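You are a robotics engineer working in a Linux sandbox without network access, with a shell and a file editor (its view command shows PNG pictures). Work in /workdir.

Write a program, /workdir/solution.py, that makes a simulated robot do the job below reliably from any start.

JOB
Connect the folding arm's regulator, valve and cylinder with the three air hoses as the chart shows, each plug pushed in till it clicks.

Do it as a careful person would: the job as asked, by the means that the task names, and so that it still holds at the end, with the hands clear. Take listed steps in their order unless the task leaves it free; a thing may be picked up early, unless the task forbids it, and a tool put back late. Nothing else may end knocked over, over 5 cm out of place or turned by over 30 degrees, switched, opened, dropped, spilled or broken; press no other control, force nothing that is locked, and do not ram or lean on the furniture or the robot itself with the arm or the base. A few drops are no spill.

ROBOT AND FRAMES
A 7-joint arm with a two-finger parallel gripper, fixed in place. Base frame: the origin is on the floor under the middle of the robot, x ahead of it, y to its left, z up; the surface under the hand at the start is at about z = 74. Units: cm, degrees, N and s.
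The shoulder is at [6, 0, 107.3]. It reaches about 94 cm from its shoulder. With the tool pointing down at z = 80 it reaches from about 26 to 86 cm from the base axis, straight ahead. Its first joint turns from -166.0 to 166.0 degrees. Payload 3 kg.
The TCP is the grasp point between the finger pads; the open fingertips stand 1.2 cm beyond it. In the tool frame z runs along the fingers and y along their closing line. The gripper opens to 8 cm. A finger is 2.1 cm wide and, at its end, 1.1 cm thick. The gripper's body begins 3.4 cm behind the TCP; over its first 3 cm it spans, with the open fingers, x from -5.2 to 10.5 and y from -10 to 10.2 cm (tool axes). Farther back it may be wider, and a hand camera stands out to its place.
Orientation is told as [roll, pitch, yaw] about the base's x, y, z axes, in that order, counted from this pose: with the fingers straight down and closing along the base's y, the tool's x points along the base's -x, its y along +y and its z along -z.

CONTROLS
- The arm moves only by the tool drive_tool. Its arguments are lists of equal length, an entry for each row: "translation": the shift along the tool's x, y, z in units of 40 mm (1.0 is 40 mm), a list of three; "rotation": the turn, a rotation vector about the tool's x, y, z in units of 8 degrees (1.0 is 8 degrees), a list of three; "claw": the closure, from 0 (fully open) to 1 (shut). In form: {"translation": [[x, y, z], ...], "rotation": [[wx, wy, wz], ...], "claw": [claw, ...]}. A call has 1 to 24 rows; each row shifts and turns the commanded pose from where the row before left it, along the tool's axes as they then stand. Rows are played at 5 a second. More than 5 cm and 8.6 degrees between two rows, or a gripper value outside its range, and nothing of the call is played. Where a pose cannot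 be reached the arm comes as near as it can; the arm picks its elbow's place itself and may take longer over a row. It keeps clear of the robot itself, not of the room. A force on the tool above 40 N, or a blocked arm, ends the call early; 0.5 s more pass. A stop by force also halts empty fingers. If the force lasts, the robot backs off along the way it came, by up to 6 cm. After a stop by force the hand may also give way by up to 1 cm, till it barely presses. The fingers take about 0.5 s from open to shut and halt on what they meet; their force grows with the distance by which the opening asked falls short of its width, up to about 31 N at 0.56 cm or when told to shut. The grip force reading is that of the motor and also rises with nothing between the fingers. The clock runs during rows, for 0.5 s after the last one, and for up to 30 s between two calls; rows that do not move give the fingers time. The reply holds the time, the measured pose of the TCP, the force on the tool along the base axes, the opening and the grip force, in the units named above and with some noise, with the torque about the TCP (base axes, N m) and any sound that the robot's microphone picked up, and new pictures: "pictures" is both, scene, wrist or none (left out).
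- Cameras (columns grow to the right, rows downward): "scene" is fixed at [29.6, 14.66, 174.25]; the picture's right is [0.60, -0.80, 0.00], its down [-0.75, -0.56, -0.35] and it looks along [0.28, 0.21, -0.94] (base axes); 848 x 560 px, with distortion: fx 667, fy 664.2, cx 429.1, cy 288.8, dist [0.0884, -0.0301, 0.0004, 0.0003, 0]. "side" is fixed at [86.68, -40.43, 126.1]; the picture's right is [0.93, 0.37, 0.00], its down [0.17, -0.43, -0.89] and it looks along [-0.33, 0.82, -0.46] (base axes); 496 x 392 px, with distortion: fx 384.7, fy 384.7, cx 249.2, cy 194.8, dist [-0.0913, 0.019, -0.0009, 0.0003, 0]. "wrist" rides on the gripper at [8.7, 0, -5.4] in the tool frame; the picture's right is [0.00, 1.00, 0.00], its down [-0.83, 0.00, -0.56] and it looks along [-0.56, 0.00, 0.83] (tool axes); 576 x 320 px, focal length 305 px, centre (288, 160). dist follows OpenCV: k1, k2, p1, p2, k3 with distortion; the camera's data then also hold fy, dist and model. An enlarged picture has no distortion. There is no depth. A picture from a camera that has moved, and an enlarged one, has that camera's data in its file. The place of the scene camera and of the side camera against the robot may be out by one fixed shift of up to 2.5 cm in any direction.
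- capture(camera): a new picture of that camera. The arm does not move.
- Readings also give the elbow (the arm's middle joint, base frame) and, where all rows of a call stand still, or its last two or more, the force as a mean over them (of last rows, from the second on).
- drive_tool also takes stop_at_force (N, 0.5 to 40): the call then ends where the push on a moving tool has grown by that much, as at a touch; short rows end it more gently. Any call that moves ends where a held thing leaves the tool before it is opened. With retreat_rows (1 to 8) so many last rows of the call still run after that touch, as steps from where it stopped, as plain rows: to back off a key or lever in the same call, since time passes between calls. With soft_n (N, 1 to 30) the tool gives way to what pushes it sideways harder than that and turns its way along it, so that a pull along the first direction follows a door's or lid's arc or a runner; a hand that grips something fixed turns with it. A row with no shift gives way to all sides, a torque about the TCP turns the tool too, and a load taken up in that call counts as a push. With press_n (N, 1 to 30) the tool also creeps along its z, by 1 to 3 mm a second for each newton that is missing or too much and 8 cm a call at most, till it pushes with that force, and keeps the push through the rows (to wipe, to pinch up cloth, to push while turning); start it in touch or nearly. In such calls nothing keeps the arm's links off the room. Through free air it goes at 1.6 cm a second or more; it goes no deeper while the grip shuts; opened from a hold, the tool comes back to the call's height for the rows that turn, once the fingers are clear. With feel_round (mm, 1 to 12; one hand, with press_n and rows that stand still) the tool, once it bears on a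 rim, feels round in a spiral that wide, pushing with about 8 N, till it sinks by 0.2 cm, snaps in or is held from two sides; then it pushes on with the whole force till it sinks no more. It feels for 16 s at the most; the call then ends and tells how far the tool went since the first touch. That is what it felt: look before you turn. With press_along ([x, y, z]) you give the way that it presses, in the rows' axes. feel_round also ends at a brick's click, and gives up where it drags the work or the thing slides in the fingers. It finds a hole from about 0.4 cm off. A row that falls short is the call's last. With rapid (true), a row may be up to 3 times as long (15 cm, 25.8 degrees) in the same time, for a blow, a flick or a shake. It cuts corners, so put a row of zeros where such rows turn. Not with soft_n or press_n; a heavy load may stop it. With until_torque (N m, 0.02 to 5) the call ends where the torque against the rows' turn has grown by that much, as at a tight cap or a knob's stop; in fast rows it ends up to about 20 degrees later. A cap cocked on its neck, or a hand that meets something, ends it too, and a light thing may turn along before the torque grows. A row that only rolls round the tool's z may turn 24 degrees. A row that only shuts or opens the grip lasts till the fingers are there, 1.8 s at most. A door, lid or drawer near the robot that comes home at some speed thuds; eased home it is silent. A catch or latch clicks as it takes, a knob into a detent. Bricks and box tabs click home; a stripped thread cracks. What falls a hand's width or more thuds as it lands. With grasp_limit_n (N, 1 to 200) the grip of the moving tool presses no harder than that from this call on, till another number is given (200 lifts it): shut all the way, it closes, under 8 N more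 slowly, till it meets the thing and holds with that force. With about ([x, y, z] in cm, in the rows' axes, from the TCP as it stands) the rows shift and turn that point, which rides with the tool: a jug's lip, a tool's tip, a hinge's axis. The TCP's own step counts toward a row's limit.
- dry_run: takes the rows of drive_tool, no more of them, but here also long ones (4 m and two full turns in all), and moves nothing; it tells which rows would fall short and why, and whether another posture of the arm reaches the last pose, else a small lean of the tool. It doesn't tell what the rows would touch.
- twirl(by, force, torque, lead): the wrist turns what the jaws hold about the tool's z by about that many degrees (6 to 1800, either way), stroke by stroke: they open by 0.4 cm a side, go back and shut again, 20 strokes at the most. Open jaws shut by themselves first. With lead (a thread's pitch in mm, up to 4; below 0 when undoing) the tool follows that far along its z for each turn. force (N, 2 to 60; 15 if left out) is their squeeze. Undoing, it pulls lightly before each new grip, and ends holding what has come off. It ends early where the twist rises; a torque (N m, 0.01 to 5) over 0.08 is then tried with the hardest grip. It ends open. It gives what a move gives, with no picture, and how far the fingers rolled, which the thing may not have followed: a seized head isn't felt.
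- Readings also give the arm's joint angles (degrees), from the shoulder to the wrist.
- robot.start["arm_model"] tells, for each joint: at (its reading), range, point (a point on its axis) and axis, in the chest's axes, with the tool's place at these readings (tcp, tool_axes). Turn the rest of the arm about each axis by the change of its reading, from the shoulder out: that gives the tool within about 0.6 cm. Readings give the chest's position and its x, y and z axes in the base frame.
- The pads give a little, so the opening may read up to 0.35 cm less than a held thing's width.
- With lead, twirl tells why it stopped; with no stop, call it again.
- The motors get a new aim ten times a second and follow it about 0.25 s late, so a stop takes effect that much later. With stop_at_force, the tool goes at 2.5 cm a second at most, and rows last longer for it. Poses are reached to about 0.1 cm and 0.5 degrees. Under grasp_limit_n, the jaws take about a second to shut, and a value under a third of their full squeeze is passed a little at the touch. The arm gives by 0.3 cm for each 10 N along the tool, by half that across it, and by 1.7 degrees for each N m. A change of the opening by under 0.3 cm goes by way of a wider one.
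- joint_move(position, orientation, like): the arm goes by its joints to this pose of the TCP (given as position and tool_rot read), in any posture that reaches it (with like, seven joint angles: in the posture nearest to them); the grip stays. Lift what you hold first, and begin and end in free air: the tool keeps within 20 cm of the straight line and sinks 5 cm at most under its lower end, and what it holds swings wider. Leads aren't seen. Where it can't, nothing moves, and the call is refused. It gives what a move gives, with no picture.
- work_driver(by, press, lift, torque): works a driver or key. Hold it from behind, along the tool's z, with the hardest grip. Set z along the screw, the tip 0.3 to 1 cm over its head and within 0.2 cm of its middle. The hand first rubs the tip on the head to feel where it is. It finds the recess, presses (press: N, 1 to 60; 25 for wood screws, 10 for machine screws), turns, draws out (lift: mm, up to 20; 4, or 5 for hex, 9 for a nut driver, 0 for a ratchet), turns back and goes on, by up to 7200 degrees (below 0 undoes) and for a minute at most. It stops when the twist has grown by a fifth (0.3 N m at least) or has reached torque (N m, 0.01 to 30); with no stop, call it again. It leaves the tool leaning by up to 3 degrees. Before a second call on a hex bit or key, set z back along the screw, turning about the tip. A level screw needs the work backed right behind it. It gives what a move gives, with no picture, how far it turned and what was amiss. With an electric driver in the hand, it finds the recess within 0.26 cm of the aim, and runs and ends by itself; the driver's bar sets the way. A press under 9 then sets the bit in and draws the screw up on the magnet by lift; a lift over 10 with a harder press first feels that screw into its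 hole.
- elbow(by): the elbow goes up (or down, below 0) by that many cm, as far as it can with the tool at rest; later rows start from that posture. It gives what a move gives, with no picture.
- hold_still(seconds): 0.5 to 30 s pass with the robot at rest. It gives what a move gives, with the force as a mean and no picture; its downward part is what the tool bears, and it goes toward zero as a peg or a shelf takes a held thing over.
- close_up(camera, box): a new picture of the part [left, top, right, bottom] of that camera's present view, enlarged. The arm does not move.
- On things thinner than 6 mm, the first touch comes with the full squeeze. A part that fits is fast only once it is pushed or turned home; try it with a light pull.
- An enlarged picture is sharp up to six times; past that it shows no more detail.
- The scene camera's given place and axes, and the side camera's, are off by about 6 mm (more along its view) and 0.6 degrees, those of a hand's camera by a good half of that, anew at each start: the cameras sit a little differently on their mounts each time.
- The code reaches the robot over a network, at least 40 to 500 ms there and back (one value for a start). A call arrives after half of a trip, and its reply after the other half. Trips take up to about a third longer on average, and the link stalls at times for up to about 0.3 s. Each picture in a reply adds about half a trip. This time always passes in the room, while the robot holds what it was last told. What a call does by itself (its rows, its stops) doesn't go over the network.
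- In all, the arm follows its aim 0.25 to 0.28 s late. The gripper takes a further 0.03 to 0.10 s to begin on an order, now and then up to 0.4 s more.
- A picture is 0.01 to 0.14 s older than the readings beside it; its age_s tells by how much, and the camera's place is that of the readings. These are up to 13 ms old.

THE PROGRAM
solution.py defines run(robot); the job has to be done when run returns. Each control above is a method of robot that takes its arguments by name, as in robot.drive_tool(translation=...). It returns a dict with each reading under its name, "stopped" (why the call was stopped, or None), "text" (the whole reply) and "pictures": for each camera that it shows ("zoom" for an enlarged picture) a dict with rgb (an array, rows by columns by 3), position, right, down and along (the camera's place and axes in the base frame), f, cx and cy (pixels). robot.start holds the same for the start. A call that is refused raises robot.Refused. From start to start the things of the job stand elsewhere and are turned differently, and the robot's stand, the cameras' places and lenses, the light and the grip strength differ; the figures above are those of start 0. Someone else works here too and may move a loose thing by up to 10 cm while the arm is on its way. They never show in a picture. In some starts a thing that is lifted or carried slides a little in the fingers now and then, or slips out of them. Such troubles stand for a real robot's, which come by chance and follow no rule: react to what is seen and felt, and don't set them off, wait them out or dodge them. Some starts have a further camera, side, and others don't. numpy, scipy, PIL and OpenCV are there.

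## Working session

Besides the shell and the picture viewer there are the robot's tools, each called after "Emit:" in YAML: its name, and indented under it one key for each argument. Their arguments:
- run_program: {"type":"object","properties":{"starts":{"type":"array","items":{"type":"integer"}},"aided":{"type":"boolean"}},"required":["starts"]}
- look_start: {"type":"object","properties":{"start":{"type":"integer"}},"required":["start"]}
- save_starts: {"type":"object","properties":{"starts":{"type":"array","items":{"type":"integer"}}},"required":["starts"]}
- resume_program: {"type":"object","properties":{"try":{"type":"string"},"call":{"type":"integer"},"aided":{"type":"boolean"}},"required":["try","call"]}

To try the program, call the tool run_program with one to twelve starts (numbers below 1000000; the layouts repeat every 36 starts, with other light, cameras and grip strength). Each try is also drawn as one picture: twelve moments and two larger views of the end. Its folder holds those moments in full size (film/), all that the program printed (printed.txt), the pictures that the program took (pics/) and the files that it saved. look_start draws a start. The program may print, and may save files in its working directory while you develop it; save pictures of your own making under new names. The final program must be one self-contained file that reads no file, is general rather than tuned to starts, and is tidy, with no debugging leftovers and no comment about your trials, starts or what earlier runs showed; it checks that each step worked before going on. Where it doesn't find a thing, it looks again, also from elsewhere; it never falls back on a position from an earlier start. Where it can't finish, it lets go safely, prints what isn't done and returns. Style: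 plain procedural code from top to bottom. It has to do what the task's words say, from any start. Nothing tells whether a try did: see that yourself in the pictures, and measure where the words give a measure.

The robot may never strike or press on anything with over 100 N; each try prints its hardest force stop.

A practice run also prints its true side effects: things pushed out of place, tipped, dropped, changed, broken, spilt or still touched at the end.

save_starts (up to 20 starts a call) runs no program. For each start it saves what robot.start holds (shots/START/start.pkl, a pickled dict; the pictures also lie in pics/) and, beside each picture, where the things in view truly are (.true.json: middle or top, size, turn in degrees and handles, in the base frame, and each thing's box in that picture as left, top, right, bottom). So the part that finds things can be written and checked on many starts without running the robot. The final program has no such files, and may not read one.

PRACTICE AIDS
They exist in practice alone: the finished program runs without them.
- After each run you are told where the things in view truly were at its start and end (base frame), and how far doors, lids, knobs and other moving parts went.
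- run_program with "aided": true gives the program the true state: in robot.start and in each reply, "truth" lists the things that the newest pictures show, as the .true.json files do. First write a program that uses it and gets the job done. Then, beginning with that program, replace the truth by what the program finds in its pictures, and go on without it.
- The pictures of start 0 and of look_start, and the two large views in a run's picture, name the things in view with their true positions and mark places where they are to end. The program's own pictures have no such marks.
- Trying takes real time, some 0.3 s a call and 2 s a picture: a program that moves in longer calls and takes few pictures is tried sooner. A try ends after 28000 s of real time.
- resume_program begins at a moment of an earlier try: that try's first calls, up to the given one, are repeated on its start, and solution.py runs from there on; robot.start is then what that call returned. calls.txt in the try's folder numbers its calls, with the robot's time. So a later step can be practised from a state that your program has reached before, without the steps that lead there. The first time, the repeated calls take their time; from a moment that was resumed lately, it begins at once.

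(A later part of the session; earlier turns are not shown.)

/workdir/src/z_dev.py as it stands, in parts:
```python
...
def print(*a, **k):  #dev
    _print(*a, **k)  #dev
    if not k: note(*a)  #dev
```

```bash
cd /workdir; cat src/e_plan.py src/f_act.py src/z_dev.py
```

```text
# ---------------------------------------------------------------- choosing what to do

def box_points(box):
    """Points all over the faces of a box."""
    steps = [np.linspace(low, high, int((high - low) / 0.7) + 2) for low, high in box.T]
    points = np.stack(np.meshgrid(*steps), axis=-1).reshape(-1, 3)
    return points[box_distance(points, box) > -0.01]


def rigid_points(ports):
    """Points on what the hand must not touch: the rail and the plugs in these ports."""
    plugs = [np.array([[-3.7, PORT_Y[port] - 0.85, 0.0], [0.0, PORT_Y[port] + 0.85, PORT_Z + 0.85]])
             for port in ports]
    points = np.concatenate([box_points(box) for box in list(FIXTURES) + plugs])
    return points[points[:, 0] < 16.0]


def finger_boxes(gap):
    """The fingers at this opening, with the room between them."""
    return [np.array([[-1.05, -gap / 2 - thick, top], [1.05, gap / 2 + thick, end]])
            for thick, top, end in ((1.1, -0.7, 1.2), (1.8, -2.0, -0.7), (2.6, -3.4, -2.0))]


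def clearance(pose, boxes, points):
    """The least distance of points from boxes of the hand at this pose."""
    local = (points - pose[:3]) @ tool_axes(pose)
    local = local[(np.abs(local[:, :2]) < 14.0).all(axis=1)]
    return min(box_distance(local, box).min(initial=3.0) for box in boxes)


def hose_points(clouds, colour, held, length=4.0):
    """Points on the hoses and plugs around a place that is to be held, and under them down to the
    bench, without that place itself."""
    parts = []
    for other, cloud in clouds.items():
        cloud = cloud[np.linalg.norm(cloud[:, :2] - held[:2], axis=1) < 15.0]
        along, aside, above = in_frame_of(held, cloud[:, :3]).T
        width = 1.4 + 0.6 * np.maximum(above, 0.0) if other == colour else 0.85
        cloud = cloud[(np.abs(aside) > width) | (np.abs(along) > length) | (above > 2.5)]
        tops = cloud[:, :3] + cloud[:, 3:] * UP
        parts += [(tops - drop * UP)[tops[:, 2] > drop] for drop in np.arange(0.0, 8.0, 0.8)]
    return np.concatenate(parts)


def grip_pose(thing, tilt, back):
    """The pose for holding a plug or a hose that far behind this place, the fingertips just off
    the bench where it lies on it."""
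    lean = np.radians(abs(tilt))
    tips = 1.2 * np.cos(lean) + 1.05 * np.sin(lean)
    place = thing[:3] - back * turn(thing[3], thing[4])[:, 0]
    return np.r_[place[:2], tips + 0.2 + max(place[2] - HEX_FLAT, 0.0), wrapped(thing[3]), tilt, 0.0]


def grip_room(bot, pose, gap, rigid, soft):
    """How much room the hand has to come down to this pose; below 0 it has too little."""
    fingers = finger_boxes(gap)
    if not (in_reach(bot, pose) and in_reach(bot, shifted(pose, 7.0 * UP))):
        return -9.0
    if clearance(pose, fingers + list(HAND_BODY), rigid) < 0.25 or pose[4] > 32.0 + 4.0 * (pose[2] - 1.8):
        return -9.0
    return min(clearance(pose, fingers[:1], soft), clearance(pose, HAND_BODY, soft) + 1.6, 0.6)


def plug_grip(plug, style):
    """The pose for holding a plug with the hand at this tilt against it and askew by this much."""
    return grip_pose(plug, style["tilt"] + plug[4], GRIP_BACK) + [0.0, 0.0, 0.0, style["skew"], 0.0, 0.0]


def best_style(bot, plug, port, rigid, soft):
    """How best to hold a plug for this port. Fingers that stand askew turn it as they shut."""
    styles = []
    for rank, tilt in enumerate(PORT_TILTS[port]):
        for gap, skew in ((3.2, 0.0), (2.4, 0.0), (3.4, 22.0), (3.4, -22.0)):
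            style = {"tilt": tilt, "gap": gap, "skew": skew}
            style["room"] = grip_room(bot, plug_grip(plug, style), gap, rigid, soft)
            merit = style["room"] + (style["room"] > 0.0) - 0.1 * rank + 0.3 * gap - 0.025 * abs(skew)
            styles.append((merit, style))
    return max(styles, key=lambda entry: entry[0])[1]


def level(plug):
    """The plug, laid flat where it lies on the bench as far as the pictures can tell."""
    return np.r_[plug[:2], HEX_FLAT, plug[3], 0.0] if plug[2] < 0.84 else plug


def open_jobs(bot, scene):
    """The plugs that lie about, each with the port that it goes to and its best grip."""
    jobs = []
    for colour, ports in CHART.items():
        ports = [port for port in ports if port not in scene["in_port"]]
        plugs = sorted(scene["loose"][colour], key=lambda plug: -plug[1])
        if len(plugs) == 1:
            ports = sorted(ports, key=lambda port: abs(PORT_Y[port] - plugs[0][1]))
        for plug, port in zip(map(level, plugs), ports):
            soft = hose_points(scene["clouds"], colour, plug)
            jobs.append(dict(best_style(bot, plug, port, scene["rigid"], soft), colour=colour, plug=plug, port=port))
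    return jobs


def lies_over_tip(clouds, colour, plug):
    """Whether another hose passes the plug's tip, so that the plug would lift it."""
    tip = plug[:2] + (TIP - 0.6) * turn(plug[3])[:2, 0]
    return sum((np.linalg.norm(cloud[:, :2] - tip, axis=1) < 1.4).sum()
               for other, cloud in clouds.items() if other != colour) >= 5


def covers(port, plug):
    """How far a hose in this port would hang over a plug that lies about, from 0 to 1."""
    return ramp(-abs(plug[1] - PORT_Y[port]), -5.0, -2.5) * ramp(plug[0], -22.0, -12.0)


def job_rank(job, jobs, tries):
    """Low for a job that has room, has not failed, buries no plug and saves its own from burial."""
    burial = sum(covers(job["port"], other["plug"]) - covers(other["port"], job["plug"])
                 for other in jobs if other is not job)
    return tries + burial - 2.0 * min(job["room"], 0.3) + PORT_TURN[job["port"]]


def along_hose(plug, cloud):
    """Places on a plug's hose, from the plug on, each with the heading toward the plug."""
    way = -turn(plug[3])[:2, 0]
    point, places = plug[:2] + 2.6 * way, []
    for _ in range(16):
        point = point + 1.2 * way
        near = cloud[(np.linalg.norm(cloud[:, :2] - point, axis=1) < 0.9) & (cloud[:, 3] < 0.5)]
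        if len(near) >= 4:
            pull = near[:, :2].mean(axis=0) - point
            pull = pull - (pull @ way) * way
            point, way = point + pull, (way + 0.7 * pull) / np.linalg.norm(way + 0.7 * pull)
            places.append(np.r_[point, np.median(near[:, 2]), np.degrees(np.arctan2(-way[1], -way[0])), 0.0])
    return places


def plan_drag(bot, scene, job, least):
    """Where to hold a plug or its hose, and where to take that place, at least so far, for the plug
    to lie in the open. Gives the two poses, the opening and the width of what is held, or None."""
    plug, colour, rigid = job["plug"], job["colour"], scene["rigid"]
    grips = []
    for place in [plug] + along_hose(plug, scene["clouds"][colour]):
        gap, width = (2.4, 1.5) if place is plug else (1.6, 0.5)
        soft = hose_points(scene["clouds"], colour, place)
        distance = np.linalg.norm(place[:2] - plug[:2])
        for heading in (place[3], place[3] + 180.0):
            for tilt in (5.0, 25.0, -15.0):
                pose = grip_pose(np.r_[place[:3], heading, 0.0], tilt, 0.0)
                room = grip_room(bot, pose, gap, rigid, soft)
                if room > 0.0:
                    grips.append((room - 0.08 * distance - abs(pose[3]) / 600.0, pose, gap, width))
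    if not grips:
        return None
    _, pose, gap, width = max(grips, key=lambda grip: grip[0])
    others = {other: cloud for other, cloud in scene["clouds"].items() if other != colour}
    swing = -np.clip(wrapped(plug[3]), -60.0, 60.0) * (abs(wrapped(plug[3])) > 30.0)
    anchors = [seat(port)[:2] for port in CHART[colour] if port in scene["in_port"]]
    goals = []
    for x in (-9.0, -13.0, -17.0):
        for y in plug[1] + np.arange(-15.0, 15.1, 2.5):
            laid = np.array([x, y, HEX_FLAT, plug[3] + swing, 0.0])
            goal = np.r_[laid[:2] + (turn(swing) @ (pose[:3] - plug[:3]))[:2], pose[2], pose[3] + swing, pose[4:]]
            way = np.linalg.norm(laid[:2] - plug[:2])
            path = [shifted(pose + (goal - pose) * part, UP) for part in np.linspace(0.0, 1.0, 7)]
            slack = all(np.linalg.norm(laid[:2] - anchor) < 27.0 for anchor in anchors)
            if way >= least and slack and all(grip_room(bot, step, gap, rigid, rigid[:0]) > 0.0 for step in path):
                soft = hose_points(others, colour, laid, 0.0)
                room = min(grip_room(bot, grip_pose(laid, PORT_TILTS[job["port"]][0], GRIP_BACK), wide, rigid, soft)
                           for wide in (3.2, 6.0))
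                goals.append((room - 0.02 * way - 0.01 * abs(y - PORT_Y[job["port"]]), goal))
    if not goals:
        return None
    return pose, max(goals, key=lambda entry: entry[0])[1], gap, width


# ---------------------------------------------------------------- handling plugs

def hover_over(bot, pose, gap):
    """Bring the open hand over a grip."""
    rise(bot)
    bot["claw"] = 1.0 - gap / FULL_GAP
    above = shifted(pose, 6.0 * UP)
    return (move(bot, aloft(bot, pose), shifted(pose, 12.0 * UP))
            and move(bot, above, rest=2, stop_at_force=5))


def take_hold(bot, pose, width):
    """Come down on a grip and shut the fingers. Tells whether they hold a thing of this width."""
    above = shifted(pose, 1.8 * UP)
    if not (move(bot, above, step=0.5, stop_at_force=6) and settle_on(bot, above, 0.12, stop_at_force=6)):
        return False
    move(bot, pose, step=0.25, stop_at_force=6)
    note("   down", (tool_pose(bot) - pose).round(2))  #dev
    if tool_pose(bot)[2] > pose[2] + 0.3:
        return False
    gap = set_gap(bot, 0.0)
    note("   gap", gap)  #dev
    return abs(gap - width) < 0.27


def let_go(bot):
    """Open the fingers a little and take them off backward, along themselves."""
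    if bot["claw"] == 1.0:
        set_gap(bot, bot["reply"]["finger_gap"] + 1.0)
    here = tool_pose(bot)
    if here[2] < CARRY_Z + 3.0:
        way = -tool_axes(here)[:, 2] if here[2] > PORT_Z - 1.0 else UP
        move(bot, shifted(here, 4.0 * way), step=1.0, stop_at_force=10)


def set_down(bot, pose):
    """Lower what the hand holds until it lies at this pose or on something, and let go of it."""
    move(bot, pose, step=0.4, stop_at_force=4)
    let_go(bot)


def holds(bot, width):
    return abs(bot["reply"]["finger_gap"] - width) < 0.27


def carry_path(bot, start, goal, rigid):
    """The poses by which the hand takes a plug up and round to a pose before a port."""
    lift = CARRY_Z - PORT_Z
    hand = finger_boxes(1.6) + list(HAND_BODY)
    for x in (-7.0, -10.0, -13.0, -16.0):
        lifted = np.r_[start[:2], max(goal[2] + lift, start[2]), start[3:]]
        path = [np.r_[min(start[0], x), lifted[1:]], np.r_[x, goal[1], lifted[2], goal[3:]]]
        steps = [path[0] + (path[1] - path[0]) * part for part in np.linspace(0.0, 1.0, 25)]
        if all(clearance(step, hand, rigid) > 1.0 for step in steps):
            break
    return [lifted] + path + [np.r_[-6.0, goal[1:]]]


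def push_home(bot, home):
    """Push the held plug into the port before it, feeling for the bore where it meets the rim.
    Tells whether it clicked."""
    bot["heard"] = ""
    move(bot, shifted(home, 0.8 * AHEAD), step=0.2, stop_at_force=18)
    note("   push", (tool_pose(bot) - home).round(2), bot["heard"].strip())  #dev
    for width in (6, 11):
        if "snap" in bot["heard"] or not holds(bot, 1.5):
            break
        short = min(tool_pose(bot)[0] - home[0], 0.0) - 0.3
        move(bot, shifted(home, short * AHEAD), step=0.3, stop_at_force=10)
        still = [[0.0, 0.0, 0.0]] * 4
        take_reply(bot, bot["robot"].drive_tool(
            translation=still, rotation=still, claw=[1.0] * 4, press_n=16, feel_round=width,
            press_along=(tool_axes(home).T @ AHEAD).tolist()))
        print("   feel", (tool_pose(bot) - home).round(2), bot["heard"].strip(), str(bot["reply"]["stopped"])[18:40])  #dev
    return "snap" in bot["heard"]


def connect(bot, scene, job):
    """Pick a plug up and push it into its port. Tells what went wrong, or None."""
    plug, port = job["plug"], job["port"]
    if not hover_over(bot, plug_grip(plug, job), job["gap"]):
        return "the hand did not get over the plug"
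    patches = patches_around(scene["views"] + [read_colours(hand_view(bot))], job["colour"], plug[:3])
    close = fit_plug(patches, plug)
    note("   hover", close.round(2), np.round(faults(close, patches), 2), true_plug(bot, job["colour"], close))  #dev
    if max(faults(close, patches[-1:]), default=0.0) > 0.22 or np.linalg.norm(close[:3] - plug[:3]) > 0.6:
        return "the plug no longer lies where it was seen"
    plug = level(close)
    grip = plug_grip(plug, job)
    if not take_hold(bot, grip, 1.5):
        return "the fingers did not get hold of the plug"
    grip = tool_pose(bot)
    offset = in_frame_of(np.r_[plug[:3], grip[3], plug[4]], grip[:3]) * [1.0, 0.0, 1.0]
    home = np.r_[seat(port)[:3] + offset, 0.0, grip[4] - plug[4], 0.0]
    before = shifted(home, -1.9 * AHEAD)
    if lies_over_tip(scene["clouds"], job["colour"], plug):
        print("   tip covered")  #dev
        move(bot, shifted(grip, 0.2 * UP - 3.0 * turn(grip[3])[:, 0]), step=0.5, stop_at_force=5)
    path = carry_path(bot, tool_pose(bot), home, scene["rigid"])
    arrived = move(bot, *path, before, step=2.0, stop_at_force=7) and settle_on(bot, before, stop_at_force=7)
    peek(bot)  #dev
    if not holds(bot, 1.5):
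        return "the plug slipped out of the fingers"
    if arrived and push_home(bot, home):
        return None
    if arrived:
        move(bot, shifted(tool_pose(bot), -2.5 * AHEAD), *path[::-1], step=2.0, stop_at_force=12)
    set_down(bot, np.r_[tool_pose(bot)[:2], grip[2], tool_pose(bot)[3:]])
    return "it did not click" if arrived else "its way was blocked"


def press_home(bot, plug, port):
    """Push on a plug that sits in its port and was not heard to click. Tells what went wrong, or None."""
    plug = np.r_[plug[0], seat(port)[1:]]
    grip = grip_pose(plug, PORT_TILTS[port][0], GRIP_BACK)
    if not (hover_over(bot, shifted(grip, -3.0 * AHEAD), 2.6)
            and move(bot, shifted(grip, 2.0 * UP), stop_at_force=5) and take_hold(bot, grip, 1.5)):
        return "the fingers did not get hold of the plug"
    bot["heard"] = ""
    move(bot, shifted(grip, 1.8 * AHEAD), step=0.2, stop_at_force=18)
    went = tool_pose(bot)[0] - grip[0]
    if "snap" in bot["heard"] or (port in bot["clicked"] and went < 0.3):
        return None
    return "it did not click"


def drag_out(bot, scene, job, least):
    """Draw a plug into the open. Tells what went wrong, or None."""
    plan = plan_drag(bot, scene, job, least)
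    if plan is None:
        return "there is no room to take hold of its hose"
    grip, goal, gap, width = plan
    print("   drag", grip.round(1), goal.round(1), gap)  #dev
    if not (hover_over(bot, grip, gap) and take_hold(bot, grip, width)):
        return "the fingers did not get hold of its hose"
    move(bot, shifted(grip, 1.2 * UP), shifted(goal, 1.2 * UP), step=0.5, stop_at_force=6)
    set_down(bot, np.r_[tool_pose(bot)[:2], grip[2], tool_pose(bot)[3:]])
    return None


# ---------------------------------------------------------------- the job

def find_rail(bot):
    """Find the rail and calibrate on it, looking again from elsewhere where that fails."""
    for variant in range(4):
        if spot_rail(bot, sweep=variant % 2 == 1) and measure_rail(bot, variant):
            return True
    return False


def connect_all(bot):
    """Work round by round until every port is seen with its plug and has clicked. Gives the ports
    that are not done."""
    misses = dict.fromkeys(PORT_Y, 0)    # failed goes since the plug was last drawn into the open
    drags = dict.fromkeys(PORT_Y, 0)
    variant = 0
    for rounds_left in range(20, -1, -1):
        scene = survey(bot, variant)
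        scene["rigid"] = rigid_points(scene["in_port"])
        bot["clicked"] &= set(scene["in_port"]) | {
            port for colour, ports in CHART.items() for port in ports if not scene["loose"][colour]}
        undone = [port for port in PORT_Y if port not in bot["clicked"] or port not in scene["in_port"]
                  or scene["in_port"][port][0] < -HEX_HALF - 0.4]
        if not undone or not rounds_left:
            return undone
        unsure = [port for port in undone if port in scene["in_port"] and misses[port] < 3]
        jobs = open_jobs(bot, scene)
        jobs = sorted(jobs, key=lambda job: job_rank(job, jobs, misses[job["port"]] + drags[job["port"]] // 2))
        note("round", DEV["n"], *[f"{j['port']}({j['plug'][0]:.0f},{j['plug'][1]:.0f},{j['plug'][3]:.0f}|{j['room']:.1f},{j['tilt']},{j['gap']},{j['skew']:.0f})" for j in jobs])  #dev
        ready = [job for job in jobs if job["room"] > 0.0 and misses[job["port"]] < 2]
        if unsure:
            port = unsure[0]
            trouble = press_home(bot, scene["in_port"][port], port)
        elif ready:
            port = ready[0]["port"]
            trouble = connect(bot, scene, ready[0])
        elif jobs:
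            port = jobs[0]["port"]
            trouble = drag_out(bot, scene, jobs[0], 4.0 + 2.0 * (drags[port] % 4))
            drags[port], misses[port] = drags[port] + 1, 0
            print(f"{port}: " + (trouble or "its plug is drawn into the open"))
            let_go(bot)
            variant += trouble is not None
            continue
        else:
            print("Not all plugs are in sight; looking from elsewhere.")
            variant += 1
            continue
        let_go(bot)
        print(f"{port}: " + (trouble or "clicked"))
        if trouble is None:
            bot["clicked"].add(port)
        else:
            misses[port] += 1


def run(robot):
    bot = {"robot": robot, "reply": robot.start, "heard": "", "claw": 0.0, "clicked": set(),
           "origin": BENCH_HEIGHT * UP, "axes": np.eye(3), "mount": np.zeros(6)}
    if not find_rail(bot):
        print("Not done: the rail was not found, and no hose is connected.")
        return
    undone = connect_all(bot)
    print("Not done: the ports " + ", ".join(undone) if undone else "All six plugs have clicked and sit in their ports.")


import pickle, time  #dev
np.set_printoptions(suppress=True, linewidth=200)  #dev
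DEV = {"n": 0}  #dev
def note(*a):  #dev
    with open("notes.txt", "a") as f: print(*a, file=f)  #dev
def keep(bot, scene):  #dev
    DEV["n"] += 1  #dev
    note("^ survey", DEV["n"], "t", bot["reply"]["time"], bot["reply"]["joint angles"])  #dev
    views = [{k: v for k, v in view.items() if k not in COLOURS} for view in scene["views"]]  #dev
    pickle.dump(dict(scene, views=views, origin=bot["origin"], axes=bot["axes"], truth=bot["reply"].get("truth")), open(f"scene{DEV['n']:02d}.pkl", "wb"))  #dev
def peek(bot):  #dev
    view = hand_view(bot)  #dev
    pickle.dump(dict(view=view, pose=tool_pose(bot), gap=bot["reply"]["finger_gap"]), open(f"held{DEV['n']:02d}.pkl", "wb"))  #dev
def true_plug(bot, colour, plug):  #dev
    H = np.degrees(np.arctan2(bot["axes"][1, 0], bot["axes"][0, 0]))  #dev
    T = [np.r_[bot["axes"].T @ (np.array(t["centre"]) - bot["origin"]) - 0.2 * turn(t["yaw"] + 90 - H)[:, 0], wrapped(t["yaw"] + 90 - H), t["tilt"] - 90] for t in bot["reply"].get("truth") or [] if t["name"] == colour + " hose plug"]  #dev
    return min(T, key=lambda t: np.linalg.norm(t[:3] - plug[:3])).round(2) if T else ""  #dev
_print = print  #dev
def print(*a, **k):  #dev
    _print(*a, **k)  #dev
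    if not k: note(*a)  #dev
```

Emit:
run_program:
  starts: [1,3,5,6,7,8]
  aided: true

```text
start 1: the program ran to its end; ended at 565 s after 217 calls; force stops 0; side effects: none; picture: runs/013_start1/film.png
truly, at the start (base frame, cm): blue air hose middle [31.1, 30.2, 74.6]; blue hose plug middle [37.4, 44.3, 74.7], turned -64.0 degrees; blue hose plug middle [46.3, 26.8, 74.8], turned -64.0 degrees; red air hose middle [59.0, -1.2, 74.3]; red hose plug middle [61.3, 14.2, 74.7], turned -49.0 degrees; red hose plug middle [74.6, -0.8, 74.7], turned -49.0 degrees; yellow air hose middle [43.1, 23.8, 74.4]; yellow hose plug middle [46.9, 39.3, 74.7], turned -52.0 degrees; yellow hose plug middle [58.4, 22.9, 74.7], turned -54.0 degrees
truly, at the end (base frame, cm): blue air hose middle [43.6, 34.0, 77.5]; blue hose plug middle [44.5, 48.7, 79.2], turned -45.0 degrees; blue hose plug middle [53.0, 40.2, 79.2], turned -43.0 degrees; red air hose middle [54.9, 21.1, 76.6]; red hose plug middle [59.3, 33.9, 79.2], turned -45.0 degrees; red hose plug middle [67.4, 25.7, 79.1], turned -45.0 degrees; yellow air hose middle [58.4, 20.6, 77.0]; yellow hose plug middle [56.1, 37.1, 79.2], turned -45.0 degrees; yellow hose plug middle [76.6, 16.6, 79.2], turned -46.0 degrees; hose chart middle [80.4, 43.9, 87.3], turned -46.0 degrees
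P: clicked
B: clicked
   stop: 5: the held thing left the tool; th [-14.3 -19.9   9.1  -3.7  21.9   0. ] goal [-3.8 -4.5  6.1  0.  21.9  0. ]
A: the plug slipped out of the fingers
A: clicked
UP: clicked
OUT: clicked
   stop:  [-3.8 16.6 16.1 -0.1 21.4 -0. ] goal [-3.7 16.5 24.   0.3  5.   0. ]
   stop:  [-3.9 16.5 16.2 -0.1 21.4 -0. ] goal [-3.8 16.6 24.  -0.1  5.   0. ]
   stop:  [-3.9 16.5 16.3 -0.1 21.4 -0. ] goal [-3.9 16.5 24.  -0.1  5.   0. ]
   stop:  [-4.1 16.5 16.5  0.4 21.4  0. ] goal [-3.9 16.5 24.  -0.1  5.   0. ]
   stop:  [-5.5 16.2 19.   0.2 22.1  0.4] goal [-14.   15.   38.    0.4  21.4   0. ]
DOWN: clicked
All six plugs have clicked and sit in their ports.

start 3: the program ran to its end; ended at 589 s after 214 calls; force stops 0; side effects: none; picture: runs/013_start3/film.png
truly, at the start (base frame, cm): blue air hose middle [32.7, 29.0, 74.6]; blue hose plug middle [29.9, 43.3, 74.7], turned -34.0 degrees; blue hose plug middle [47.5, 35.3, 74.7], turned -30.0 degrees; red air hose middle [57.3, 8.6, 74.4]; red hose plug middle [66.2, 21.4, 74.7], turned -75.0 degrees; red hose plug middle [71.5, 2.1, 74.7], turned -75.0 degrees; yellow air hose middle [37.1, 23.7, 74.4]; yellow hose plug middle [43.4, 38.1, 74.7], turned -63.0 degrees; yellow hose plug middle [51.8, 20.8, 74.7], turned -60.0 degrees
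truly, at the end (base frame, cm): blue air hose middle [37.5, 38.7, 77.0]; blue hose plug middle [41.0, 52.2, 79.2], turned -45.0 degrees; blue hose plug middle [49.4, 43.7, 79.2], turned -44.0 degrees; red air hose middle [49.2, 28.1, 77.8]; red hose plug middle [55.7, 37.4, 79.2], turned -47.0 degrees; red hose plug middle [63.9, 29.3, 79.2], turned -46.0 degrees; yellow air hose middle [55.6, 23.1, 76.6]; yellow hose plug middle [52.6, 40.6, 79.2], turned -45.0 degrees; yellow hose plug middle [73.1, 20.1, 79.2], turned -46.0 degrees; hose chart middle [79.0, 48.5, 87.3], turned -41.0 degrees
B: clicked
A: clicked
UP: clicked
OUT: clicked
   stop:  [-3.9 16.5 16.   0.3 22.2  0.1] goal [-3.9 16.6 24.   0.2  5.   0. ]
   stop:  [-4.  16.4 16.1  0.3 22.2  0.1] goal [-3.9 16.5 24.   0.3  5.   0. ]
   stop:  [-4.1 16.5 16.3  0.3 22.3  0.1] goal [-4.  16.4 24.   0.3  5.   0. ]
   stop:  [-4.2 16.4 16.4  0.1 22.   0.5] goal [-4.1 16.5 24.   0.3  5.   0. ]
   stop:  [-5.5 16.1 18.9  0.1 23.   0.6] goal [-14.   15.   38.    0.1  22.    0.5]
   stop: 9: the force on the tool changed by [-4.9 -8.   4.2 -6.  30.1  0.2] goal [-5.  -8.   3.6 -5.8 30.   0. ]
P: the fingers did not get hold of the plug
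P: clicked
   tip covered
DOWN: clicked
All six plugs have clicked and sit in their ports.

start 5: the program ran to its end; ended at 528 s after 198 calls; force stops 0; side effects: none; picture: runs/013_start5/film.png
truly, at the start (base frame, cm): blue air hose middle [26.6, 57.5, 74.4]; blue hose plug middle [34.1, 71.2, 74.7], turned -68.0 degrees; blue hose plug middle [41.5, 52.6, 74.7], turned -68.0 degrees; red air hose middle [68.3, 3.4, 74.4]; red hose plug middle [61.6, 17.4, 74.7], turned -14.0 degrees; red hose plug middle [81.0, 12.5, 74.7], turned -14.0 degrees; yellow air hose middle [45.4, 25.6, 74.4]; yellow hose plug middle [43.5, 41.1, 74.7], turned -33.0 degrees; yellow hose plug middle [60.3, 30.2, 74.7], turned -33.0 degrees
truly, at the end (base frame, cm): blue air hose middle [40.2, 43.0, 76.7]; blue hose plug middle [44.5, 55.8, 79.2], turned -45.0 degrees; blue hose plug middle [53.0, 47.3, 79.2], turned -45.0 degrees; red air hose middle [54.8, 28.4, 76.8]; red hose plug middle [59.3, 40.9, 79.2], turned -45.0 degrees; red hose plug middle [67.5, 32.8, 79.2], turned -45.0 degrees; yellow air hose middle [59.0, 26.6, 76.8]; yellow hose plug middle [56.2, 44.1, 79.2], turned -45.0 degrees; yellow hose plug middle [76.6, 23.6, 79.1], turned -46.0 degrees; hose chart middle [82.3, 52.9, 87.3], turned -43.0 degrees
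B: clicked
P: clicked
A: clicked
UP: clicked
OUT: clicked
DOWN: clicked
All six plugs have clicked and sit in their ports.

start 6: the program ran to its end; ended at 547 s after 190 calls; force stops 0; side effects: none; picture: runs/013_start6/film.png
truly, at the start (base frame, cm): blue air hose middle [27.6, 43.3, 74.3]; blue hose plug middle [31.5, 58.4, 74.7], turned -54.0 degrees; blue hose plug middle [43.2, 42.2, 74.7], turned -54.0 degrees; red air hose middle [57.0, 12.7, 74.5]; red hose plug middle [60.2, 28.1, 74.8], turned -50.0 degrees; red hose plug middle [72.4, 12.5, 74.7], turned -51.0 degrees; yellow air hose middle [51.8, 26.2, 74.4]; yellow hose plug middle [54.4, 41.6, 74.7], turned -50.0 degrees; yellow hose plug middle [67.4, 26.4, 74.7], turned -50.0 degrees
truly, at the end (base frame, cm): blue air hose middle [43.7, 46.5, 76.8]; blue hose plug middle [48.0, 59.3, 79.2], turned -45.0 degrees; blue hose plug middle [56.5, 50.8, 79.2], turned -45.0 degrees; red air hose middle [58.4, 31.8, 76.7]; red hose plug middle [62.9, 44.5, 79.2], turned -45.0 degrees; red hose plug middle [71.0, 36.3, 79.2], turned -45.0 degrees; yellow air hose middle [62.5, 30.0, 77.7]; yellow hose plug middle [59.7, 47.6, 79.2], turned -45.0 degrees; yellow hose plug middle [80.2, 27.1, 79.2], turned -45.0 degrees; hose chart middle [85.1, 58.8, 87.3], turned -53.0 degrees
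B: clicked
A: clicked
P: clicked
DOWN: clicked
UP: clicked
OUT: clicked
All six plugs have clicked and sit in their ports.

start 7: the program ran to its end; ended at 521 s after 210 calls; force stops 0; side effects: none; picture: runs/013_start7/film.png
truly, at the start (base frame, cm): blue air hose middle [27.3, 46.3, 74.4]; blue hose plug middle [25.0, 61.7, 74.7], turned -31.0 degrees; blue hose plug middle [42.1, 51.3, 74.7], turned -31.0 degrees; red air hose middle [73.8, 12.8, 74.4]; red hose plug middle [72.9, 28.4, 74.7], turned -37.0 degrees; red hose plug middle [89.0, 16.5, 74.7], turned -37.0 degrees; yellow air hose middle [47.1, 33.4, 74.4]; yellow hose plug middle [54.6, 47.2, 74.7], turned -68.0 degrees; yellow hose plug middle [62.0, 28.6, 74.7], turned -68.0 degrees
truly, at the end (base frame, cm): blue air hose middle [40.2, 50.0, 76.8]; blue hose plug middle [44.5, 62.9, 79.2], turned -45.0 degrees; blue hose plug middle [53.0, 54.4, 79.2], turned -45.0 degrees; red air hose middle [54.8, 35.4, 76.8]; red hose plug middle [59.3, 48.0, 79.2], turned -45.0 degrees; red hose plug middle [67.5, 39.9, 79.2], turned -45.0 degrees; yellow air hose middle [58.9, 33.6, 77.4]; yellow hose plug middle [56.2, 51.2, 79.2], turned -45.0 degrees; yellow hose plug middle [76.6, 30.7, 79.2], turned -47.0 degrees; hose chart middle [85.5, 54.0, 87.3], turned -47.0 degrees
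B: clicked
A: clicked
P: clicked
UP: clicked
OUT: clicked
   drag [-11.3 -30.3   1.5 -34.8   5.    0. ] [-12.8 -20.    1.5  -0.1   5.    0. ] 1.6
DOWN: its plug is drawn into the open
DOWN: clicked
All six plugs have clicked and sit in their ports.

start 8: the program ran to its end; ended at 479 s after 188 calls; force stops 0; side effects: none; picture: runs/013_start8/film.png
truly, at the start (base frame, cm): blue air hose middle [28.7, 29.5, 74.0]; blue hose plug middle [29.1, 44.8, 74.8], turned -41.0 degrees; blue hose plug middle [42.9, 33.2, 74.9], turned -32.0 degrees; red air hose middle [70.8, 2.4, 74.4]; red hose plug middle [63.9, 16.4, 74.7], turned -14.0 degrees; red hose plug middle [83.4, 11.7, 74.7], turned -14.0 degrees; yellow air hose middle [35.7, 36.5, 74.4]; yellow hose plug middle [45.3, 48.8, 74.7], turned -78.0 degrees; yellow hose plug middle [49.6, 29.2, 74.7], turned -79.0 degrees
truly, at the end (base frame, cm): blue air hose middle [43.4, 41.0, 77.6]; blue hose plug middle [44.5, 55.8, 79.2], turned -45.0 degrees; blue hose plug middle [52.9, 47.1, 79.2], turned -43.0 degrees; red air hose middle [54.7, 28.6, 76.6]; red hose plug middle [59.3, 40.9, 79.2], turned -45.0 degrees; red hose plug middle [67.5, 32.8, 79.2], turned -45.0 degrees; yellow air hose middle [58.2, 27.8, 77.2]; yellow hose plug middle [56.1, 44.1, 79.2], turned -45.0 degrees; yellow hose plug middle [76.6, 23.6, 79.1], turned -47.0 degrees; hose chart middle [79.9, 55.8, 87.3], turned -38.0 degrees
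P: clicked
B: clicked
A: clicked
OUT: clicked
   tip covered
UP: clicked
DOWN: clicked
All six plugs have clicked and sit in their ports.
```

```bash
cd /workdir; grep -n -B22 -A16 -m1 "stop:  \[" runs/013_start1/notes.txt | cut -c1-200; tail -n 25 runs/013_start1/calls.txt | cut -c1-200
```

```text
195-  port B 0.2 [0.1  0.07 0.08]
196-  port UP 0.2 [0.1  0.08]
197-  port A 0.0 [0.12 0.11 0.19 0.09 0.24]
198-  port DOWN 0.0 [0.58 0.6  0.62 0.59]
199-  cand red [-15.  -34.5   0.8] [-14.69 -34.99   0.69 -56.96   0.01] [0.06 0.05 0.06 0.11]
200-  cand red [-14.2 -36.    0.4] [-14.68 -35.02   0.69 -57.03   0.06] [0.07 0.05 0.06 0.11]
201-^ survey 6 t 414.9 [61.1, 16.0, -25.7, 98.7, 7.3, 67.1, -101.2]
202-round 6 OUT(-10,19,37|0.6,30,3.2,0) DOWN(-15,-35,-57|0.6,20,3.2,0)
203-   mv [-10.6  19.2  13.8  36.8  30.6  -0.4] [59.7, 13.8, 1.7, 136.5, 86.2, 9.5, -104.1] [1.4, 0.5, -1.6] 3.16 
204-   mv [-10.6  18.9   7.8  36.4  29.9   0.4] [60.9, 23.3, -0.3, 130.9, 102.5, 10.9, -120.9] [-0.2, -0.2, 0.7] 3.16 
205-   hover [-10.18  19.36   0.7   35.65  -0.58] [0.13 0.15 0.15 0.13 0.11] [-10.19  19.25   0.65  35.04   0.  ]
206-   mv [-10.6  19.1   3.5  35.7  29.8  -0.2] [62.8, 30.3, -2.4, 126.4, 115.0, 11.8, -132.4] [-0.5, 0.1, 0.2] 3.16 
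207-   mv [-10.7  19.    1.7  35.7  29.8  -0.2] [63.7, 33.1, -3.7, 124.9, 118.8, 13.1, -136.1] [0.5, 0.6, -0.5] 3.16 
208-   down [-0.04  0.01 -0.07  0.08 -0.2  -0.2 ]
209-   gap 1.55
210-   mv [-3.9 16.5  6.1 -0.2 30.1  0. ] [68.3, 37.5, -6.9, 110.3, 125.7, -6.4, -108.1] [-0.6, 0.5, -0.6] 1.52 
211-   mv [-1.8 16.4  6.1  0.3 29.8 -0.1] [58.5, 39.8, 3.5, 105.7, 118.9, -11.3, -106.6] [-0.5, -0.6, 0.2] 1.52 snap
212-   stop: 14: the force on the tool changed b [-1.8 16.4  6.1  0.3 29.8 -0.1] goal [-1.2 16.5  6.1  0.  29.9  0. ]
213-   push [ 0.2  -0.06 -0.02  0.34 -0.1  -0.1 ] snap
214-   mv [-3.7 16.5  9.7  0.3 29.9 -0.1] [55.3, 33.2, 7.7, 111.3, 118.4, -13.6, -106.7] [0.2, -0.1, 0.5] 2.51 
215-OUT: clicked
216-   mv [-3.8 16.6 16.1 -0.1 21.4 -0. ] [47.3, 34.1, 10.3, 93.5, 162.6, -32.7, -157.2] [0.0, -0.2, -1.1] 2.51 
217:   stop:  [-3.8 16.6 16.1 -0.1 21.4 -0. ] goal [-3.7 16.5 24.   0.3  5.   0. ]
218-   mv [-3.9 16.5 16.2 -0.1 21.4 -0. ] [47.2, 33.8, 10.3, 93.8, 162.6, -32.7, -157.2] [-0.1, -0.2, -0.7] 2.51 
219-   stop:  [-3.9 16.5 16.2 -0.1 21.4 -0. ] goal [-3.8 16.6 24.  -0.1  5.   0. ]
220-   mv [-3.9 16.5 16.3 -0.1 21.4 -0. ] [47.1, 33.6, 10.4, 94.0, 162.6, -32.7, -157.2] [0.1, -0.3, -0.2] 2.51 
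221-   stop:  [-3.9 16.5 16.3 -0.1 21.4 -0. ] goal [-3.9 16.5 24.  -0.1  5.   0. ]
222-   mv [-4.1 16.5 16.5  0.4 21.4  0. ] [46.7, 33.2, 10.8, 94.4, 162.7, -32.7, -157.7] [-0.7, -0.2, 0.7] 2.51 
223-   stop:  [-4.1 16.5 16.5  0.4 21.4  0. ] goal [-3.9 16.5 24.  -0.1  5.   0. ]
224-   mv [-5.5 16.2 19.   0.2 22.1  0.4] [45.1, 28.4, 12.4, 98.5, 163.0, -32.7, -157.8] [0.1, -0.4, -0.4] 2.51 
225-   stop:  [-5.5 16.2 19.   0.2 22.1  0.4] goal [-14.   15.   38.    0.4  21.4   0. ]
226-   unwound [46.7, 33.2, 10.8, 94.4, 162.7, -32.7, -157.7] [47.0, -11.6, 4.5, 124.3, 1.1, 67.4, 5.9] None
227-   mv [ -0.   -3.8  33.3 -90.1   0.4   0. ] [40.1, 16.1, -7.5, 96.9, 1.9, 67.0, 77.2] [-1.3, 0.3, 0.1] 2.51 
228-   mv [-18.2 -39.4  35.2 -10.  -15.    0.3] [7.9, 29.2, -10.8, 73.2, -3.5, 90.4, -36.7] [-0.5, -0.2, 0.1] 2.51 
229-   mv [-25.5 -16.9  34.    0.2  -3.   -0.2] [15.3, -15.0, -4.4, 133.1, -3.2, 64.3, -32.6] [-0.5, -0.6, 0.1] 2.51 
230-   mv [-11.9   4.9  35.4   0.1 -25.    0.3] [28.3, 8.8, 13.4, 101.4, -3.0, 95.0, -2.6] [-0.5, 0.3, 0.0] 2.51 
231-   mv [-24.2  29.2  34.2   4.7  -4.9  -0.3] [45.5, -19.0, 24.4, 134.4, 9.7, 68.0, 14.6] [0.1, 0.3, -0.1] 2.51 
232-   mv [-0.   1.6 33.3 90.1  0.4  0. ] [31.3, 14.6, 7.5, 98.9, -1.7, 66.6, -95.9] [0.7, 0.3, -0.6] 2.51 
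233-  port OUT 0.0 [0.24 0.11 0.18 0.1 ]
193 502.0 s drive_tool
194 502.2 s capture
195 505.6 s drive_tool
196 506.6 s drive_tool
197 508.9 s drive_tool
198 510.5 s drive_tool
199 524.9 s drive_tool
200 526.1 s drive_tool
201 526.4 s capture
202 530.2 s drive_tool
203 531.7 s drive_tool
204 534.1 s drive_tool
205 540.5 s drive_tool
206 544.5 s drive_tool
207 544.7 s capture
208 549.1 s drive_tool
209 549.4 s capture
210 552.4 s drive_tool
211 552.7 s capture
212 555.9 s drive_tool
213 556.1 s capture
214 559.3 s drive_tool
215 559.5 s capture
216 564.2 s drive_tool
217 564.4 s capture
```

View /workdir/runs/013_start1/film.png

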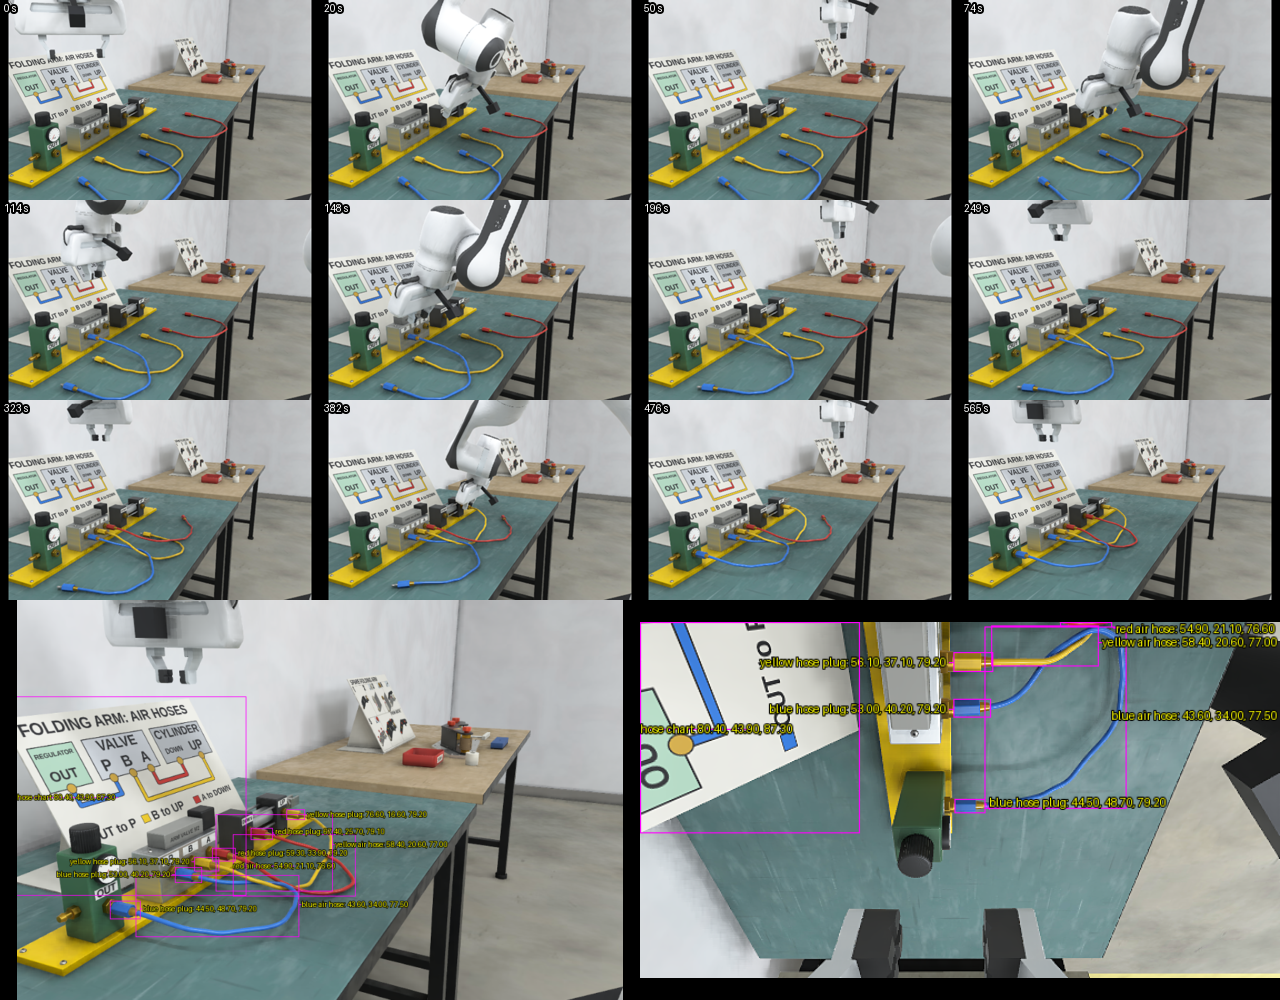

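```bash
cd /workdir; cat > jr.py <<'E'
import sys,re,glob
import numpy as np
for d in sorted(glob.glob('runs/%s_start*'%sys.argv[1]), key=lambda s:int(s.split('start')[1])):
    rows=[]
    for l in open(d+'/notes.txt'):
        m=re.match(r'\s+mv \[(.*?)\] \[(.*?)\]',l)
        if m: rows.append([float(x) for x in m.group(1).split()]+[float(x) for x in m.group(2).split(',')])
    r=np.array(rows)
    low=r[r[:,2]<14]
    print(d, 'low: j3 %.0f..%.0f j5 %.0f..%.0f j6 min %.0f j7 %.0f..%.0f j4 %.0f..%.0f'%(low[:,8].min(),low[:,8].max(),low[:,10].min(),low[:,10].max(),low[:,11].min(),low[:,12].min(),low[:,12].max(),low[:,9].min(),low[:,9].max()), '| all: j3 %.0f..%.0f j5 %.0f..%.0f j7 %.0f..%.0f'%(r[:,8].min(),r[:,8].max(),r[:,10].min(),r[:,10].max(),r[:,12].min(),r[:,12].max()))
E
python3 jr.py 013; grep -n -B16 -A3 -m1 "stop:  \[" runs/013_start3/notes.txt | cut -c1-160; ls shots | head -40; python3 - <<'E'
import json,glob,numpy as np
for s in range(26):
    f=glob.glob(f'/workdir/shots/{s}/pics/*scene*.true.json')
    if f:
        t=json.load(open(f[0]))
        if s==0: print(json.dumps(t)[:1500])
E
```

```text
runs/013_start1 low: j3 -34..24 j5 -58..126 j6 min -25 j7 -136..59 j4 95..152 | all: j3 -81..62 j5 -58..163 j7 -158..86
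runs/013_start3 low: j3 -30..34 j5 -49..140 j6 min -20 j7 -152..67 j4 99..154 | all: j3 -116..61 j5 -49..164 j7 -153..90
runs/013_start5 low: j3 -42..27 j5 21..77 j6 min -13 j7 -115..24 j4 89..138 | all: j3 -65..27 j5 -18..77 j7 -115..76
runs/013_start6 low: j3 -14..21 j5 -32..22 j6 min -14 j7 -24..32 j4 80..140 | all: j3 -43..39 j5 -32..35 j7 -92..86
runs/013_start7 low: j3 -28..21 j5 -11..38 j6 min -13 j7 -48..34 j4 86..128 | all: j3 -35..34 j5 -30..38 j7 -90..87
runs/013_start8 low: j3 -49..19 j5 13..122 j6 min -6 j7 -136..25 j4 88..146 | all: j3 -68..28 j5 -17..122 j7 -136..82
141-   unwound [-2.4, 21.1, 51.6, 99.2, -17.5, 68.3, -81.1] [39.7, -12.3, 2.2, 125.1, 0.5, 67.2, -3.4] None
142-   mv [-16.1  17.4  13.9  41.8  30.   -0.2] [51.0, 8.7, 16.1, 143.5, 92.0, 7.4, -110.5] [0.5, 0.3, 0.1] 3.26 
143-   mv [-16.   17.3   7.7  42.2  29.8   0. ] [53.2, 19.7, 12.3, 136.4, 114.1, 8.0, -135.9] [-0.3, 0.6, -0.7] 3.26 
144-   hover [-15.6   17.75   0.68  41.5   -0.  ] [0.09 0.1  0.07 0.12 0.09] [-15.63  17.72   0.71  40.05   0.  ]
145-   mv [-15.9  17.3   3.4  41.4  30.    0.5] [57.0, 26.8, 6.9, 132.2, 124.8, 11.1, -147.2] [-0.4, 0.2, 0.8] 3.26 
146-   mv [-15.9  17.4   3.5  41.2  29.9  -0.1] [57.9, 26.7, 6.3, 132.1, 126.7, 10.5, -148.3] [-0.1, 0.5, 1.0] 3.26 
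147-   mv [-16.1  17.4   1.8  41.6  30.2  -0.1] [59.6, 29.1, 4.1, 131.1, 130.0, 12.6, -152.1] [0.1, 0.6, -0.6] 3.26 
148-   down [-0.1   0.05  0.05  0.06  0.2  -0.1 ]
149-   gap 1.52
150-   mv [-3.8 16.5  6.2  0.1 30.2  0. ] [71.5, 39.9, -6.6, 104.2, 139.5, -10.5, -119.2] [0.1, 0.2, -1.0] 1.52 
151-   mv [-1.9 16.5  6.3 -0.1 29.7 -0.2] [65.0, 42.4, 0.1, 98.6, 136.5, -14.8, -119.6] [0.4, -1.4, -1.2] 1.52 snap
152-   stop: 14: the force on the tool changed b [-1.9 16.5  6.3 -0.1 29.7 -0.2] goal [-1.1 16.5  6.2  0.  30.2  0. ]
153-   push [ 0.07  0.01  0.05 -0.15 -0.5  -0.2 ] snap
154-   mv [-3.9 16.6  9.7  0.2 30.1  0.1] [65.9, 35.5, 0.2, 105.3, 135.9, -14.8, -118.7] [-0.4, 0.2, 0.2] 2.54 
155-OUT: clicked
156-   mv [-3.9 16.5 16.   0.3 22.2  0.1] [56.0, 34.8, 5.9, 92.2, 163.2, -32.6, -152.4] [-0.3, 0.0, 0.1] 2.54 
157:   stop:  [-3.9 16.5 16.   0.3 22.2  0.1] goal [-3.9 16.6 24.   0.2  5.   0. ]
158-   mv [-4.  16.4 16.1  0.3 22.2  0.1] [55.9, 34.5, 6.0, 92.5, 163.2, -32.6, -152.4] [0.5, 0.2, -0.3] 2.54 
159-   stop:  [-4.  16.4 16.1  0.3 22.2  0.1] goal [-3.9 16.5 24.   0.3  5.   0. ]
160-   mv [-4.1 16.5 16.3  0.3 22.3  0.1] [56.0, 34.2, 6.0, 92.9, 163.1, -32.6, -152.3] [-0.7, 0.0, 0.0] 2.54 
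0
1
10
11
12
13
14
15
16
17
18
19
2
20
21
22
23
24
25
3
4
5
6
7
8
9
{"time_s": 0.0, "things": [{"name": "blue air hose", "centre": [25.8, 45.5, 74.3], "corners": [[19.3, 51.1, 74.3], [27.3, 37.2, 74.3], [39.4, 42.7, 74.7], [28.1, 59.2, 74.7]], "top_z": 74.7, "box": [201, 357, 341, 471]}, {"name": "blue hose plug", "centre": [30.0, 60.5, 74.7], "size": [1.7, 1.5, 5.0], "yaw": -55.0, "tilt": 90, "foot_top_z": [74.0, 75.5], "box": [203, 326, 216, 358]}, {"name": "blue hose plug", "centre": [41.3, 44.0, 74.7], "size": [1.7, 1.5, 5.0], "yaw": -55.0, "tilt": 90, "foot_top_z": [74.0, 75.5], "box": [334, 329, 346, 362]}, {"name": "red air hose", "centre": [69.4, 11.5, 74.4], "corners": [[62.5, 16.2, 74.3], [70.5, 3.3, 74.3], [82.9, 7.9, 74.7], [72.5, 25.0, 74.7]], "top_z": 74.7, "box": [551, 262, 689, 369]}, {"name": "red hose plug", "centre": [74.5, 26.2, 74.7], "size": [1.7, 1.5, 5.0], "yaw": -59.0, "tilt": 90, "foot_top_z": [74.0, 75.5], "box": [550, 234, 561, 263]}, {"name": "red hose plug", "centre": [84.9, 9.1, 74.7], "size": [1.7, 1.5, 5.0], "yaw": -59.0, "tilt": 90, "foot_top_z": [74.0, 75.5], "box": [677, 243, 689, 272]}, {"name": "yellow air hose", "centre": [52.8, 25.6, 74.4], "corners": [[49.8, 39.2, 74.7], [45.1, 24.9, 74.3], [57.2, 18.5, 74.3], [66.5, 28.1, 74.7]], "top_z": 74.7, "box": [397, 279, 543, 403]}, {"name": "yellow hose plug", "centre": [51.1, 41.2, 74.7], "size": [1.7, 1.5, 5.0], "yaw": -34.0, "tilt": 90, "foot_top_z": [74.0, 75.5], "box": [387, 293, 402, 323]}, {"name": "yellow hose plug", "centre": [67.7, 30.1, 74.7], "siz
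```

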